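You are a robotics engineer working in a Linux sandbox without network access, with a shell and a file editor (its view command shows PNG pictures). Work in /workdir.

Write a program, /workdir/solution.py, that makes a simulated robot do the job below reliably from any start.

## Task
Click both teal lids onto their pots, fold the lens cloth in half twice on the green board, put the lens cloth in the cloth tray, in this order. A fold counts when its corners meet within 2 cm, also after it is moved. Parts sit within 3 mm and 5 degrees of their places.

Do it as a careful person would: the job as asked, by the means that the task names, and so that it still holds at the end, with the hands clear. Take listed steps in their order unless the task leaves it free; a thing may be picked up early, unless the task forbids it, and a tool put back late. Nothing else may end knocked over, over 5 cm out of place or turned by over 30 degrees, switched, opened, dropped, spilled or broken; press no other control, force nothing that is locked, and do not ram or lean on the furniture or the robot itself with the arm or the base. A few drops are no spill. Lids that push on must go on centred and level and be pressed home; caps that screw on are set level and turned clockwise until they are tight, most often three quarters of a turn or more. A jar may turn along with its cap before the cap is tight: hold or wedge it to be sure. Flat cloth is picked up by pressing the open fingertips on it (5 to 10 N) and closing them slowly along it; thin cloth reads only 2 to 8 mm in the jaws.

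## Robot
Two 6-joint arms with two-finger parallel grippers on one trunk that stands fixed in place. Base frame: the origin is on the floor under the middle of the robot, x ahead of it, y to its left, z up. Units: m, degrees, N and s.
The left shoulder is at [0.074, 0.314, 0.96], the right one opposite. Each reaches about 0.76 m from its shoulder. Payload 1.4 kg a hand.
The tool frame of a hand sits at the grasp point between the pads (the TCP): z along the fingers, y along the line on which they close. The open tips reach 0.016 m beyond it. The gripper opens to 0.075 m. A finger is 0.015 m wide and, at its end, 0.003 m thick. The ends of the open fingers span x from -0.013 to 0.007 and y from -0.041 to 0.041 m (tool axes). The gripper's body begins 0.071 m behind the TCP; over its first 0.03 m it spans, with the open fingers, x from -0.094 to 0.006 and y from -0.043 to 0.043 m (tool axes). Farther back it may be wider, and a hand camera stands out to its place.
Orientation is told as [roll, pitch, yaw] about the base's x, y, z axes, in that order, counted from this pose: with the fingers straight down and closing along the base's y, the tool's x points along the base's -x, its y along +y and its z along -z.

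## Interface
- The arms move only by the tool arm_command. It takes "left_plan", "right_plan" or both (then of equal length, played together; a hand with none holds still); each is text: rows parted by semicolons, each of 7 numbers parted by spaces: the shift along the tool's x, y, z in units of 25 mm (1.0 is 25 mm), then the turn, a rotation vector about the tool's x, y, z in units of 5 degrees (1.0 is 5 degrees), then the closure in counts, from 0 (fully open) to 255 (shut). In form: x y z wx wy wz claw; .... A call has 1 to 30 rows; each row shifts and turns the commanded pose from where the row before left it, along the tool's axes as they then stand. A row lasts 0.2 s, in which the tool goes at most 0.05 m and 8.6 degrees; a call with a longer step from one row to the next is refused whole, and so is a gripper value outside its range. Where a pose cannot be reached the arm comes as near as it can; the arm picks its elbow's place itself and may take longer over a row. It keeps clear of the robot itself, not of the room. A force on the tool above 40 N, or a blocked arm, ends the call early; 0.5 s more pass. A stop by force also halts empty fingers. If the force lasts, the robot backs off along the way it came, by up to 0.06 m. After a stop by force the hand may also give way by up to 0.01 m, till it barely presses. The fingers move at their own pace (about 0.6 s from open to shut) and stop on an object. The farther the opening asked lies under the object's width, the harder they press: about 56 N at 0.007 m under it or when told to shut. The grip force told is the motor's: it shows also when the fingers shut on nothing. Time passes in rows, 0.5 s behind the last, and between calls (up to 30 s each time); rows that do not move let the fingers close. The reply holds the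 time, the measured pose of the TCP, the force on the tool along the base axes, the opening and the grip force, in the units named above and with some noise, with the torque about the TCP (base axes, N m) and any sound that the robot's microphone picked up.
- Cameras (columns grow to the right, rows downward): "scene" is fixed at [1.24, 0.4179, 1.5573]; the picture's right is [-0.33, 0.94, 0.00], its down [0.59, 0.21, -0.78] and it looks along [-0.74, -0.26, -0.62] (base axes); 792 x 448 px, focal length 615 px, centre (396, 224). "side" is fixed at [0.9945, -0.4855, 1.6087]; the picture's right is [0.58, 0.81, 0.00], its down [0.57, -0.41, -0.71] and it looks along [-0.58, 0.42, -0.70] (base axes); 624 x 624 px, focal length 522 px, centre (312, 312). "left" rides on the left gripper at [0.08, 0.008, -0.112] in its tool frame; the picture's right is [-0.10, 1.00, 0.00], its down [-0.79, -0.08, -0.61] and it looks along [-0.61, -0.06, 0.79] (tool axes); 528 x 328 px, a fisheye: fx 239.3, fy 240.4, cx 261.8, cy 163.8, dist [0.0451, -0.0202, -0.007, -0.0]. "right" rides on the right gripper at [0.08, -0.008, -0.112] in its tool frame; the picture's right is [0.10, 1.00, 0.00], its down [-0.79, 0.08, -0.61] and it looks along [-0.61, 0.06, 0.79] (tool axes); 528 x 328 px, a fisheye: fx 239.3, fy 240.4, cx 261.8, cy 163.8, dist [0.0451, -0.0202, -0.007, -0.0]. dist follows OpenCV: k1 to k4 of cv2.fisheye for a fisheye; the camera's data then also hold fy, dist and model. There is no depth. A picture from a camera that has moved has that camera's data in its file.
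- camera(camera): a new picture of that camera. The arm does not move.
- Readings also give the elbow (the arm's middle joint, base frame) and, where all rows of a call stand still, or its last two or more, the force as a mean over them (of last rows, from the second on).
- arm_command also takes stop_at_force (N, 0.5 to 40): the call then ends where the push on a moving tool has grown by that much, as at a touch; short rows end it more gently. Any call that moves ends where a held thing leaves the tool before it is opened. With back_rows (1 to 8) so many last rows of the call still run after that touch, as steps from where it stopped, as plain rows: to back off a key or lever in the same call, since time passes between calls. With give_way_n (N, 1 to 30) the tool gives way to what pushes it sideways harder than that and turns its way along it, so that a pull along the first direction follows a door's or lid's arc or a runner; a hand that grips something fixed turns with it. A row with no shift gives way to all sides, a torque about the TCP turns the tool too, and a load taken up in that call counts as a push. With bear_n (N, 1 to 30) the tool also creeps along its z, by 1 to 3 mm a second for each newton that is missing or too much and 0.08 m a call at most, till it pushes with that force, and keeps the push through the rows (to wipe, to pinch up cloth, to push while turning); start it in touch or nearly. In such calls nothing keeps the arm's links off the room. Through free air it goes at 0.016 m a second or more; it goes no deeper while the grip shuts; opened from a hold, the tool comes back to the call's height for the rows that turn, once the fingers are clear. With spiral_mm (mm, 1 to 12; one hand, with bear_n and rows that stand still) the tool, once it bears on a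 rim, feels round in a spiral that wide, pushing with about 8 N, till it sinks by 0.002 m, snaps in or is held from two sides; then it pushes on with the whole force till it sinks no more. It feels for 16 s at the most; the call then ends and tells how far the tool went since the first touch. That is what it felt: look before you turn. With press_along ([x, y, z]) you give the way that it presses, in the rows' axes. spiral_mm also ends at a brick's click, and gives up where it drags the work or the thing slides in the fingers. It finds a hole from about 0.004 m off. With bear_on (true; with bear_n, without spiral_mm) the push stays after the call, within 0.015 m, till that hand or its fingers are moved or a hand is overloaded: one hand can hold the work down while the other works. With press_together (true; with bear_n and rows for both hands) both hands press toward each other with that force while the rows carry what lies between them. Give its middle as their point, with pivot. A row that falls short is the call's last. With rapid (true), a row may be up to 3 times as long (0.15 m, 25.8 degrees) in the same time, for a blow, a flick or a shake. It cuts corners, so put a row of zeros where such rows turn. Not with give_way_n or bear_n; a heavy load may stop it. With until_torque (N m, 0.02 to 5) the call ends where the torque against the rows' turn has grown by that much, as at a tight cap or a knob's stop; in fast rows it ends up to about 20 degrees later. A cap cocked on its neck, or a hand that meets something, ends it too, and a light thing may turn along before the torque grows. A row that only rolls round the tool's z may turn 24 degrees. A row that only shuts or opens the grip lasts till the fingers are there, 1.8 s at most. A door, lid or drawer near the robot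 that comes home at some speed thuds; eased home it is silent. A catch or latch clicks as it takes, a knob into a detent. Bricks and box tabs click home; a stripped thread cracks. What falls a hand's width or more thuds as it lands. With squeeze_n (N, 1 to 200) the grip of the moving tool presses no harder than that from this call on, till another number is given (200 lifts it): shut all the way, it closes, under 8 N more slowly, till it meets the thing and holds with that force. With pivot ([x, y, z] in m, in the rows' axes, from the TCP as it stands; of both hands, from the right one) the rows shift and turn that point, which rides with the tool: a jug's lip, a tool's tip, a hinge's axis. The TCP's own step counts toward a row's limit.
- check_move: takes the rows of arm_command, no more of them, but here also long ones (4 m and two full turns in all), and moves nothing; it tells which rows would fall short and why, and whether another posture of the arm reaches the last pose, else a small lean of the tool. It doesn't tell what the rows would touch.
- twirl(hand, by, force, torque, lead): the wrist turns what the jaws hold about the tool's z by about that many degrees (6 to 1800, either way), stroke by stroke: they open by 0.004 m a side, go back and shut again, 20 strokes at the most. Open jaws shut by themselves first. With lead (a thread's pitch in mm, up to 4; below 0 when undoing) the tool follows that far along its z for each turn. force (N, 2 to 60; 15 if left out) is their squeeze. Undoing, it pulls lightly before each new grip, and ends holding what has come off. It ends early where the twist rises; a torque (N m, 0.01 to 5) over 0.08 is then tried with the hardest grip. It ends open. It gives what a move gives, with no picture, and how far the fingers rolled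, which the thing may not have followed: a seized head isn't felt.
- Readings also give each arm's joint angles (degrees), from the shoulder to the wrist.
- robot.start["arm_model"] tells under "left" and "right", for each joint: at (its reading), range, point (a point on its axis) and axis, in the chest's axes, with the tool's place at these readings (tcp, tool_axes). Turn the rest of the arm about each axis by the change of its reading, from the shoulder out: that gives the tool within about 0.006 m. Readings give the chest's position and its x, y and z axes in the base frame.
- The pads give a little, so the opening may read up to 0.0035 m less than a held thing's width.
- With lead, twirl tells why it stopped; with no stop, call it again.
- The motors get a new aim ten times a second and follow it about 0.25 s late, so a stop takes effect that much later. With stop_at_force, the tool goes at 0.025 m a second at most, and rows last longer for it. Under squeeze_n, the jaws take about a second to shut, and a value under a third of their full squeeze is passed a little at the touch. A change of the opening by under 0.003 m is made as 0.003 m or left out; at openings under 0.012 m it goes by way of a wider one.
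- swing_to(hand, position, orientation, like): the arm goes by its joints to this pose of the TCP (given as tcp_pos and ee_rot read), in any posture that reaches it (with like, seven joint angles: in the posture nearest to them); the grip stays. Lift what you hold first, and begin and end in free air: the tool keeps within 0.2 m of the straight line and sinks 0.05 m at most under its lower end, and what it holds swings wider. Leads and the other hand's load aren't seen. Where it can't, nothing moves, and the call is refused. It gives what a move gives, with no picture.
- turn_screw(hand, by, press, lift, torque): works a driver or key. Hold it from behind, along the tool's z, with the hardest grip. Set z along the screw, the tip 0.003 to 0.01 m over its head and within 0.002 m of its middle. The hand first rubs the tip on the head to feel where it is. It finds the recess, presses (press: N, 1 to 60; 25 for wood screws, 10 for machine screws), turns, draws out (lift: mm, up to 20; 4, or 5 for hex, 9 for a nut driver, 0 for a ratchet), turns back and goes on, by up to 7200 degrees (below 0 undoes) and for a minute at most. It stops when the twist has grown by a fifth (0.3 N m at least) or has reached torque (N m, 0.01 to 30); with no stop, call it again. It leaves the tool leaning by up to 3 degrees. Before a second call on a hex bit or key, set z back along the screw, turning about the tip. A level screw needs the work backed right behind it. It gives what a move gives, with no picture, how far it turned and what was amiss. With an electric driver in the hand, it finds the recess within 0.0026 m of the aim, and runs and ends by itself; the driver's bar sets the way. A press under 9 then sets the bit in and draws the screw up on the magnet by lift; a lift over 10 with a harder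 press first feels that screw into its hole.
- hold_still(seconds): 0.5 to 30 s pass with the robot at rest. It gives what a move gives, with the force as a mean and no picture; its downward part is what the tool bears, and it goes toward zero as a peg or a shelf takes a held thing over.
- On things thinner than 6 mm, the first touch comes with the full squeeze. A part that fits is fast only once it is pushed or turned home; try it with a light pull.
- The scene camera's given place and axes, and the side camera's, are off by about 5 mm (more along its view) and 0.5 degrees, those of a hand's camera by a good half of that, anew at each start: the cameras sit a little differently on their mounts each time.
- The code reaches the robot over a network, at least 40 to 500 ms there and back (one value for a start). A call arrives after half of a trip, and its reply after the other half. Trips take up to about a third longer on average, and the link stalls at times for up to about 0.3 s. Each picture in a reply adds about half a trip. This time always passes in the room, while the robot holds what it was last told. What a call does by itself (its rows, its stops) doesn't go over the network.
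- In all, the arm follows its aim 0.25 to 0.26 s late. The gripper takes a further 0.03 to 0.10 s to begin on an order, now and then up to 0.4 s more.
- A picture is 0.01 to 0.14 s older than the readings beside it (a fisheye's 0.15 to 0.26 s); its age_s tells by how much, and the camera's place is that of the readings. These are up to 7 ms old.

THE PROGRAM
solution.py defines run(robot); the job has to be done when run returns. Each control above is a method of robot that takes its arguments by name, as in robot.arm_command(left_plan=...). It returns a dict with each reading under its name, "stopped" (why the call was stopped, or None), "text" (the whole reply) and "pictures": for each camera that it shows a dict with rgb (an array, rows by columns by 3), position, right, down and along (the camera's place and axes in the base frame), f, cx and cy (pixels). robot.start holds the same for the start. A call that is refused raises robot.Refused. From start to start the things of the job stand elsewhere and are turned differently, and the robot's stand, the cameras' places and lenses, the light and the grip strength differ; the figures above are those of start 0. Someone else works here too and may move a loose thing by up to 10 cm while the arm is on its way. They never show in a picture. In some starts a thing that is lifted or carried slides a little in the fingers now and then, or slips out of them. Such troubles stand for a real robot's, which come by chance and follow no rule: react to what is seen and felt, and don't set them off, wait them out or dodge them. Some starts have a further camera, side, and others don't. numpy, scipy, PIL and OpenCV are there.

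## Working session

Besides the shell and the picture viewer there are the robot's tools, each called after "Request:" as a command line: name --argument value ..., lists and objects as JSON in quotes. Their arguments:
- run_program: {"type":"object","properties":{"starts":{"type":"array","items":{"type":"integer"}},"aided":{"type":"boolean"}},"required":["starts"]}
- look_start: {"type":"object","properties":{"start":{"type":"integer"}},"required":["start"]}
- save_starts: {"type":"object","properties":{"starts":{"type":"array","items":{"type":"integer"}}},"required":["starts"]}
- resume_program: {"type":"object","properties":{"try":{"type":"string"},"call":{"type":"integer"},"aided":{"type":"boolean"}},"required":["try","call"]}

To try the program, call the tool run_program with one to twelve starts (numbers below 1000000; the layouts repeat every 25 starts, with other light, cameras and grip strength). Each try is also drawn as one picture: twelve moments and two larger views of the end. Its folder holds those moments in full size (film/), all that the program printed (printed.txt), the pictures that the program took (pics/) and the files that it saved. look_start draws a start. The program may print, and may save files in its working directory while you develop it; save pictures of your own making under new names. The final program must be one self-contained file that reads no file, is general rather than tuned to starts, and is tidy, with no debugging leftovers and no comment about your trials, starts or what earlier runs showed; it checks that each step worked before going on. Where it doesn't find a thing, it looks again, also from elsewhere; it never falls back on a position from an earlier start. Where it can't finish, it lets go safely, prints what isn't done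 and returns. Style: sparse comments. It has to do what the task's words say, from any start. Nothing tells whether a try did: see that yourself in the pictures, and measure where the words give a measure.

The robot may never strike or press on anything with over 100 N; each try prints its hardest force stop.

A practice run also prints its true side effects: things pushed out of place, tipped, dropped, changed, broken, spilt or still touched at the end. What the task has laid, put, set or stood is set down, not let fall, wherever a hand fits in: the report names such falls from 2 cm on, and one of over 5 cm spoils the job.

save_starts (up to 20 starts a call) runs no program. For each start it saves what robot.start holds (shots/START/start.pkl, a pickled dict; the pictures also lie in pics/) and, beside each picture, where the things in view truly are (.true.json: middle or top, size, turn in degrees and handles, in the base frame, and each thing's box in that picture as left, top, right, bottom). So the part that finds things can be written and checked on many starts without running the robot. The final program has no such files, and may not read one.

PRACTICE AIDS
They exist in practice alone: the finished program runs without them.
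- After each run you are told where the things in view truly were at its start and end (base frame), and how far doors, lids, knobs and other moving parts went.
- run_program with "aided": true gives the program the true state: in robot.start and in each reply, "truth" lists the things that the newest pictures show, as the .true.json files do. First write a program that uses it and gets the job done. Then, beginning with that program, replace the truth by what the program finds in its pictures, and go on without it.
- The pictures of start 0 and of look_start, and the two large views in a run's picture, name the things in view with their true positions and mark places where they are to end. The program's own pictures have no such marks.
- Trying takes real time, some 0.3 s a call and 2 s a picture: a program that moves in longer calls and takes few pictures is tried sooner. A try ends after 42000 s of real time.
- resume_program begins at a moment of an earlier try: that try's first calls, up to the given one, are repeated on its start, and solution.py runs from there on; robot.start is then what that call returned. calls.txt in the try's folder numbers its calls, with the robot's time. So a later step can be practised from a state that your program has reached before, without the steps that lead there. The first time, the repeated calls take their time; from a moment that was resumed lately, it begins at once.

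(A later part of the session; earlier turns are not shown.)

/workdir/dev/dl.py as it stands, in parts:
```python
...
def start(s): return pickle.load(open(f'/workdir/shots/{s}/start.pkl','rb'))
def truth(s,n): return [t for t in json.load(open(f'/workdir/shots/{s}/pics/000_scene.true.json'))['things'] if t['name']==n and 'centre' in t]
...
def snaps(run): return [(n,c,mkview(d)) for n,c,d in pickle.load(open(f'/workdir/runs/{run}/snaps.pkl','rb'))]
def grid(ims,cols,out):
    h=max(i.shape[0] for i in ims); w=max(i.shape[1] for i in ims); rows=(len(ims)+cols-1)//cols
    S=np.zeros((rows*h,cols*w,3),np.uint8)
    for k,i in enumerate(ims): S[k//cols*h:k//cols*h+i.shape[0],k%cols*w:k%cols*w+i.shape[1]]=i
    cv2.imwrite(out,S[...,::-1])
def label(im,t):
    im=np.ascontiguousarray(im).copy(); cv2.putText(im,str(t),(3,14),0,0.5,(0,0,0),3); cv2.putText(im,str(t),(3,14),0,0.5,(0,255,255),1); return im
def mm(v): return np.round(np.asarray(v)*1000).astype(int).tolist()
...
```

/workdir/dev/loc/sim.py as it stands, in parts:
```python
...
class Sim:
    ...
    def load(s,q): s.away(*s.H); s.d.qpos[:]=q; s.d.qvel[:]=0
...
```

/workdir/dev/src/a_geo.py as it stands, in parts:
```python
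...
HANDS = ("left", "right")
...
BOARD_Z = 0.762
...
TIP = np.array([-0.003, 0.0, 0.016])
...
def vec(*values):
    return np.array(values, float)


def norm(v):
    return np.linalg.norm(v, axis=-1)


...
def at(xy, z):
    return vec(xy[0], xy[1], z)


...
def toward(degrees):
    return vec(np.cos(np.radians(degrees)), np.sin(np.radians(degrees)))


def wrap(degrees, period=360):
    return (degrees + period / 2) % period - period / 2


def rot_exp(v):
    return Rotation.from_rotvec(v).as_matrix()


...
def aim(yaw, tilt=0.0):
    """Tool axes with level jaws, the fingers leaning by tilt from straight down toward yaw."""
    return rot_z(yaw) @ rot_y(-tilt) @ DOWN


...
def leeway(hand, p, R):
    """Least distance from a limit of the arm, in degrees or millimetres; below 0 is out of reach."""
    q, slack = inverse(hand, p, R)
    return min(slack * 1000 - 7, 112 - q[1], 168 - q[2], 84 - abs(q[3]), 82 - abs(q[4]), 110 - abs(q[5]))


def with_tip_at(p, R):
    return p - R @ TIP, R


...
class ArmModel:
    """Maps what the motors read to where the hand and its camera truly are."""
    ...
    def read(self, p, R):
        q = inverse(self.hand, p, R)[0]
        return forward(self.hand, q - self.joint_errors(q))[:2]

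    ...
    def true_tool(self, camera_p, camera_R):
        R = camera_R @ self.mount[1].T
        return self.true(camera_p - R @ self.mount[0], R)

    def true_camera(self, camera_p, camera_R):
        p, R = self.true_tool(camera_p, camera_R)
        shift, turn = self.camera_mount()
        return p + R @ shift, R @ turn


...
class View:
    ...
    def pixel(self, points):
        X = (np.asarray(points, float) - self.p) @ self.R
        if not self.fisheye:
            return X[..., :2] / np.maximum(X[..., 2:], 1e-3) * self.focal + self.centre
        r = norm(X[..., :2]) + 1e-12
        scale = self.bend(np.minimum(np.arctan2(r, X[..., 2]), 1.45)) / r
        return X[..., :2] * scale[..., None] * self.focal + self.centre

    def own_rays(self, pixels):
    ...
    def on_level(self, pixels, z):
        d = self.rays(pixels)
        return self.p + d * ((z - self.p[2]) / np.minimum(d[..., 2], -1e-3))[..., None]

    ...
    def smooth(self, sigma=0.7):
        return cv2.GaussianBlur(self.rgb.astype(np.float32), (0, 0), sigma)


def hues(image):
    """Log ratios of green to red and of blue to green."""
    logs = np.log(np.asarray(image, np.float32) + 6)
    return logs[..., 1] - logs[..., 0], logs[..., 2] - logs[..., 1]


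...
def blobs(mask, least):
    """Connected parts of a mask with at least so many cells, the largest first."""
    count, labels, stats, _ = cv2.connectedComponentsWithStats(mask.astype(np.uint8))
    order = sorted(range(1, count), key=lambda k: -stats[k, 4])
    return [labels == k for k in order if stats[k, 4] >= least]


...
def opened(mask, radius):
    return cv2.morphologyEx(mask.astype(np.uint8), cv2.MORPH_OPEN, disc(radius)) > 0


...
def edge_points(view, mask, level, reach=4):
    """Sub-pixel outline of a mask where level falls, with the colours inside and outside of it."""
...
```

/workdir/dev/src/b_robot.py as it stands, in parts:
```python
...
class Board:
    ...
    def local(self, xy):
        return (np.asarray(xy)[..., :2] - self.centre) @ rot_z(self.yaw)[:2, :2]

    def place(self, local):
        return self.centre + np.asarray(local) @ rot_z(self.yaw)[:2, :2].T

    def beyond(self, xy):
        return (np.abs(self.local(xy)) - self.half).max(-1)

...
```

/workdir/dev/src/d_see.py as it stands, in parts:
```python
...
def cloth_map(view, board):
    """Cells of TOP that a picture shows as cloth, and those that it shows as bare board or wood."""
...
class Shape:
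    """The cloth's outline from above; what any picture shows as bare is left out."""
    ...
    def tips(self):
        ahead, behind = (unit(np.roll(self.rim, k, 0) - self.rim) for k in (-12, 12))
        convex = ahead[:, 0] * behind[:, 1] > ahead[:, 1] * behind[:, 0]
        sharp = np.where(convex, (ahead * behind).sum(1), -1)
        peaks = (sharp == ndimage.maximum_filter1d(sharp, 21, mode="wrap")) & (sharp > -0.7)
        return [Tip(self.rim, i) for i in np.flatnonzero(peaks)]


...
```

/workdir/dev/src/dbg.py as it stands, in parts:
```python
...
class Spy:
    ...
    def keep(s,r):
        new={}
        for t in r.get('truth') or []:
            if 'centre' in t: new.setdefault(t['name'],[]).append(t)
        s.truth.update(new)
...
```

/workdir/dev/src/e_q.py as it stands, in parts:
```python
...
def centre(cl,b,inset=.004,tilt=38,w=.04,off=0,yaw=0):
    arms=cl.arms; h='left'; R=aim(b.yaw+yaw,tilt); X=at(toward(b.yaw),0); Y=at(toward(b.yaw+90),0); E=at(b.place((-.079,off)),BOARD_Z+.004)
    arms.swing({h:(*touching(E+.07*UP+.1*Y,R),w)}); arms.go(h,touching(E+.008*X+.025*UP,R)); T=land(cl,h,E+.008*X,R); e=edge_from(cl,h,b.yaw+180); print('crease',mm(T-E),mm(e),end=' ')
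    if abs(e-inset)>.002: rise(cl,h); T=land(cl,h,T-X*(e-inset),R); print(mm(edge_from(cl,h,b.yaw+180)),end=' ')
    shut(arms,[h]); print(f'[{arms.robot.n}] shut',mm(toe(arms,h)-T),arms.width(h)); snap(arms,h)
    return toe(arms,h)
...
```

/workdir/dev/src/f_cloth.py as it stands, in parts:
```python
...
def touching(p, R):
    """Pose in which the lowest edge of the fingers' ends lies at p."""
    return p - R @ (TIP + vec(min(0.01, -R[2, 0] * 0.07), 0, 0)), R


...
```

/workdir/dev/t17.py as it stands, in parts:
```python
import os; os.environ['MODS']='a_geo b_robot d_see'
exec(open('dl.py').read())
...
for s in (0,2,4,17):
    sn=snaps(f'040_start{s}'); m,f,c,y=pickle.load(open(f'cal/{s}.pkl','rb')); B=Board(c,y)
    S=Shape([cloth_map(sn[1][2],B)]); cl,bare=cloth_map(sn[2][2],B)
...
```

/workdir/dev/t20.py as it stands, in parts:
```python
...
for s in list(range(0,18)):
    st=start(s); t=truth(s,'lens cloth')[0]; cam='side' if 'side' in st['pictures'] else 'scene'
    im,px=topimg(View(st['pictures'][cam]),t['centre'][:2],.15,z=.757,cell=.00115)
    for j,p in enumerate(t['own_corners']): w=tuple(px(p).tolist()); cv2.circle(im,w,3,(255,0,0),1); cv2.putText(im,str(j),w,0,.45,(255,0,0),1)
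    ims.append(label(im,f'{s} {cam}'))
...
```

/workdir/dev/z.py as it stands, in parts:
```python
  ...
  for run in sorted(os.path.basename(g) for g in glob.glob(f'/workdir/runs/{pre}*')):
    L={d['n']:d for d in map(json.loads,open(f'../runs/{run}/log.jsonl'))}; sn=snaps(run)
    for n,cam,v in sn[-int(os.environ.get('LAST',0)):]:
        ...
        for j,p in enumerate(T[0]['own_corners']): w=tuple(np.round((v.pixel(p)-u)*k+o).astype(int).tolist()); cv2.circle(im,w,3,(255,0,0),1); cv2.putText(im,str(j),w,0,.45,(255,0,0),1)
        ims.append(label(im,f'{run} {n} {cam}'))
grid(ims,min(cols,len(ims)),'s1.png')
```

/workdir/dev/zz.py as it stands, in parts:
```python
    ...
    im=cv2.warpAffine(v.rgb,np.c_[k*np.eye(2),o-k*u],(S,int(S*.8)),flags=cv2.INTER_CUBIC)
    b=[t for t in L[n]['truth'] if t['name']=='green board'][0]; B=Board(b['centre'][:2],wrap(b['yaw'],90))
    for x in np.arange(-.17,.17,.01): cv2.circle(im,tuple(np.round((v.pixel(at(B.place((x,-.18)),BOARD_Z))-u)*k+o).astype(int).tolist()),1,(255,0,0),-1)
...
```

View /workdir/dev/s1.png

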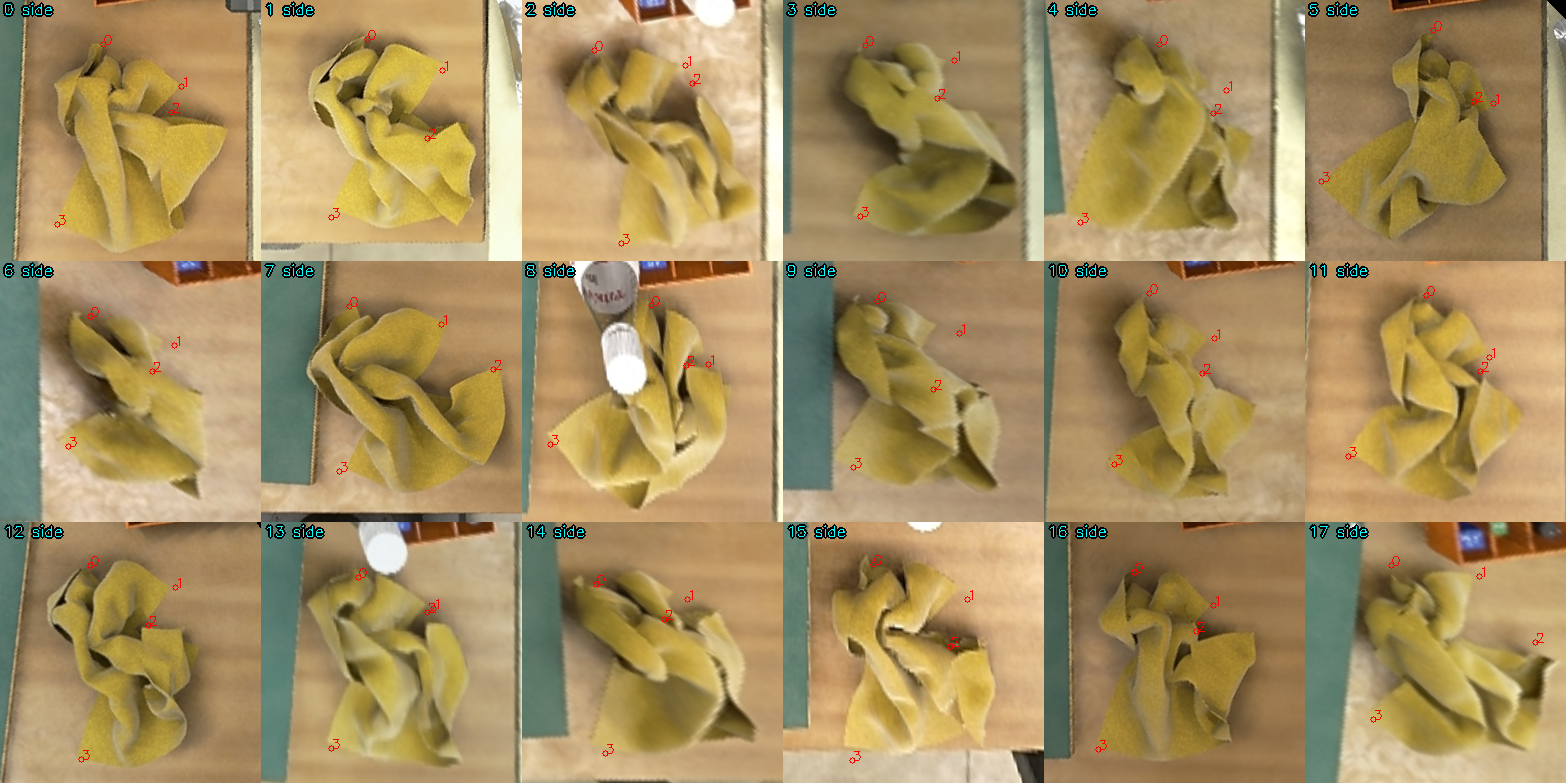

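```bash
cd /workdir/dev; cat > t21.py <<'EOF'
import os; os.environ['MODS']='a_geo b_robot d_see'
exec(open('dl.py').read())
def green_edge(view):
    image=view.smooth(); P=[]
    for part in blobs(opened(hues(image)[0]>0.06,1),300):
        points,inner,outer=edge_points(view,part,image[...,1]-image[...,0])
        P.append(points[(hues(inner)[0]>0.1)&(hues(outer)[0]<-0.05)&(hues(outer)[1]<-0.15)][::2])
    return np.concatenate(P) if P else np.zeros((0,2))
def fit(view,model,board,field,pix,prior):
    rays=view.own_rays(pix); base=model.errors.copy()
    def cam(x):
        model.errors=base+np.r_[x*prior,np.zeros(9)]; return model.true_camera(*view.told)
    def mis(x):
        p,R=cam(x); d=rays@R.T; steep=np.maximum(-d[:,2],.05); reach=(p[2]-BOARD_Z)/steep
        return field(p+d*reach[:,None])/reach*np.sqrt(steep)*view.focal[0]
    x=np.zeros(6)
    for s in(10,3,1.5):
        x=least_squares(lambda x:np.r_[.3*np.sign(mis(x))*s*np.sqrt(np.log1p((mis(x)/s)**2)),x],x,max_nfev=12,ftol=1e-3).x
    m=mis(x); view.p,view.R=cam(x); tool=model.true_tool(*view.told); model.errors=base
    return x*prior,m,tool
ims=[]
for run in sys.argv[1:]:
    run=os.path.basename(glob.glob(f'../runs/{run}*')[0]); s=int(run.split('start')[1]); m,fp,c,y=pickle.load(open(f'cal/{s}.pkl','rb')); board=Board(c,y)
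    tb=[t for t in truth(s,'green board')][0]; TB=Board(tb['centre'][:2],y)
    L={d['n']:d for d in map(json.loads,open(f'../runs/{run}/log.jsonl'))}
    for n,cam,v in snaps(run):
        if cam not in HANDS: continue
        M=ArmModel(cam,start(s)); M.errors,M.mount=m[cam]; pix=green_edge(v); 
        P0=v.on_level(pix,BOARD_Z); keep=np.abs(board.beyond(P0))<.025; 
        t0=v.tool[0]+v.tool[1]@(TIP+vec(.01,0,0)); x,mis,tool=fit(v,M,board,board.beyond,pix[keep],vec(.6,.6,.8,1.5,1.5,2)); t1=tool[0]+tool[1]@(TIP+vec(.01,0,0))
        print(run,n,cam,'n',keep.sum(),(np.abs(mis)<1.5).sum(),'dq',np.round(x,1),'shift',mm(t1-t0),'z',mm(t0[2]-BOARD_Z),mm(t1[2]-BOARD_Z))
        im=v.rgb.copy()
        for p,e in zip(pix[keep],mis): cv2.circle(im,tuple(np.round(p).astype(int).tolist()),1,(0,255,0) if abs(e)<1.5 else (255,0,255),-1)
        T=[t for t in L[n]['truth'] if t['name']=='lens cloth'][0]
        for p in T['own_corners']: cv2.circle(im,tuple(np.round(v.pixel(at(board.place(TB.local(p)),p[2]))).astype(int).tolist()),3,(255,0,0),1)
        ims.append(label(im,f'{run} {n}'))
grid(ims[:9],3,'s1.png')
EOF
python3 t21.py 081 079 077 075 074 073 | cut -c1-150
```

```text
081_start4 10 left n 357 124 dq [-1.6  0.2  0.2 -0.5  0.5  3.4] shift [-10, -5, -3] z 7 4
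081_start4 15 left n 338 147 dq [-3.1  0.1  0.2 -0.9  3.6  1.8] shift [-11, -10, -2] z 8 6
079_start4 7 right n 212 212 dq [-0.2  0.3 -0.1  0.3 -0.2 -0.1] shift [0, -2, -1] z 18 17
079_start4 10 right n 212 212 dq [-0.2  0.2 -0.1  0.3 -0.2 -0. ] shift [0, -2, -1] z 10 9
077_start4 10 right n 529 415 dq [-0.5  0.2 -0.3  0.5 -0.2 -0.2] shift [1, -3, 0] z 6 6
077_start4 19 right n 520 406 dq [-0.5  0.3 -0.3  0.5 -0.2 -0.2] shift [1, -4, 0] z 6 6
077_start4 28 right n 515 403 dq [-0.6  0.2 -0.3  0.6 -0.2 -0.1] shift [1, -4, 0] z 6 6
077_start4 34 right n 481 404 dq [-0.5  0.3 -0.3  0.5 -0.3 -0.2] shift [1, -4, -1] z 6 5
077_start4 42 right n 240 231 dq [-0.   0.2 -0.1  0.3 -0.1 -0.1] shift [-1, -1, -1] z 36 35
077_start4 46 right n 192 186 dq [ 0.1  0.1 -0.1  0.5 -0.1  0. ] shift [-2, -1, 0] z 18 18
077_start4 48 right n 219 219 dq [-0.1  0.2 -0.1  0.3 -0.1 -0.1] shift [-1, -1, -1] z 18 17
075_start4 10 right n 492 393 dq [-0.5  0.3 -0.3  0.5 -0.2 -0.2] shift [1, -4, 0] z 6 6
075_start4 17 right n 473 381 dq [-0.5  0.3 -0.3  0.5 -0.2 -0.2] shift [1, -4, -1] z 6 5
075_start4 21 right n 455 387 dq [-0.4  0.3 -0.2  0.4 -0.3 -0.2] shift [0, -4, -1] z 6 5
075_start4 30 right n 233 227 dq [-0.   0.2 -0.1  0.3 -0.2 -0.1] shift [-1, -1, -1] z 35 35
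075_start4 33 right n 173 170 dq [-0.2  0.1  0.1  0.3 -0.2 -0.1] shift [-1, -3, -1] z 9 8
075_start4 35 right n 218 210 dq [-0.2  0.2 -0.   0.3 -0.2 -0.1] shift [-1, -3, -1] z 8 6
074_start4 10 right n 494 392 dq [-0.5  0.2 -0.3  0.5 -0.2 -0.2] shift [1, -4, 0] z 6 6
074_start4 18 right n 472 381 dq [-0.4  0.3 -0.2  0.5 -0.2 -0.2] shift [0, -3, -1] z 6 5
074_start4 22 right n 453 386 dq [-0.5  0.4 -0.2  0.4 -0.2 -0.1] shift [1, -4, -1] z 6 5
074_start4 31 right n 249 212 dq [-0.   0.3 -0.1  0.   0.1 -0.3] shift [0, 0, -2] z 38 37
074_start4 35 right n 243 184 dq [-0.1  0.3 -0.1  0.1  0.1 -0.3] shift [0, -1, -2] z 7 6
074_start4 37 right n 205 201 dq [-0.2  0.2 -0.   0.1 -0.1 -0.2] shift [0, -2, -2] z 8 6
073_start4 10 right n 494 393 dq [-0.5  0.3 -0.3  0.5 -0.2 -0.2] shift [1, -4, -1] z 6 6
073_start4 17 right n 471 380 dq [-0.5  0.3 -0.3  0.5 -0.3 -0.2] shift [1, -4, -1] z 6 5
073_start4 21 right n 457 387 dq [-0.4  0.3 -0.1  0.4 -0.2 -0. ] shift [0, -4, -1] z 6 5
```

View /workdir/dev/s1.png

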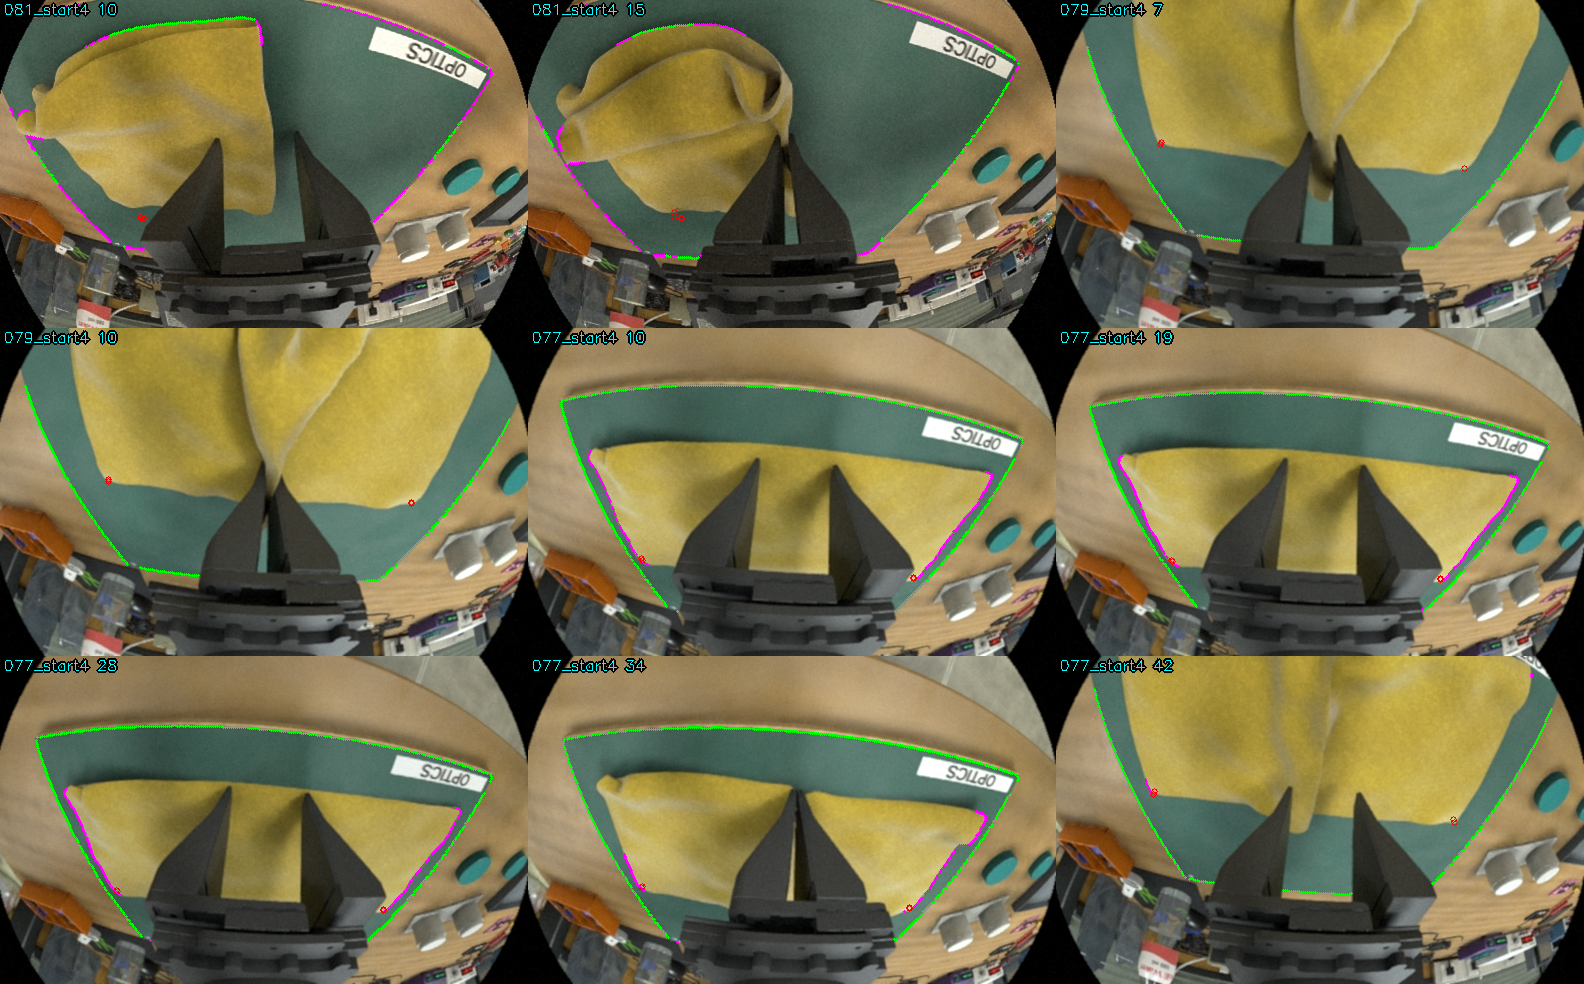

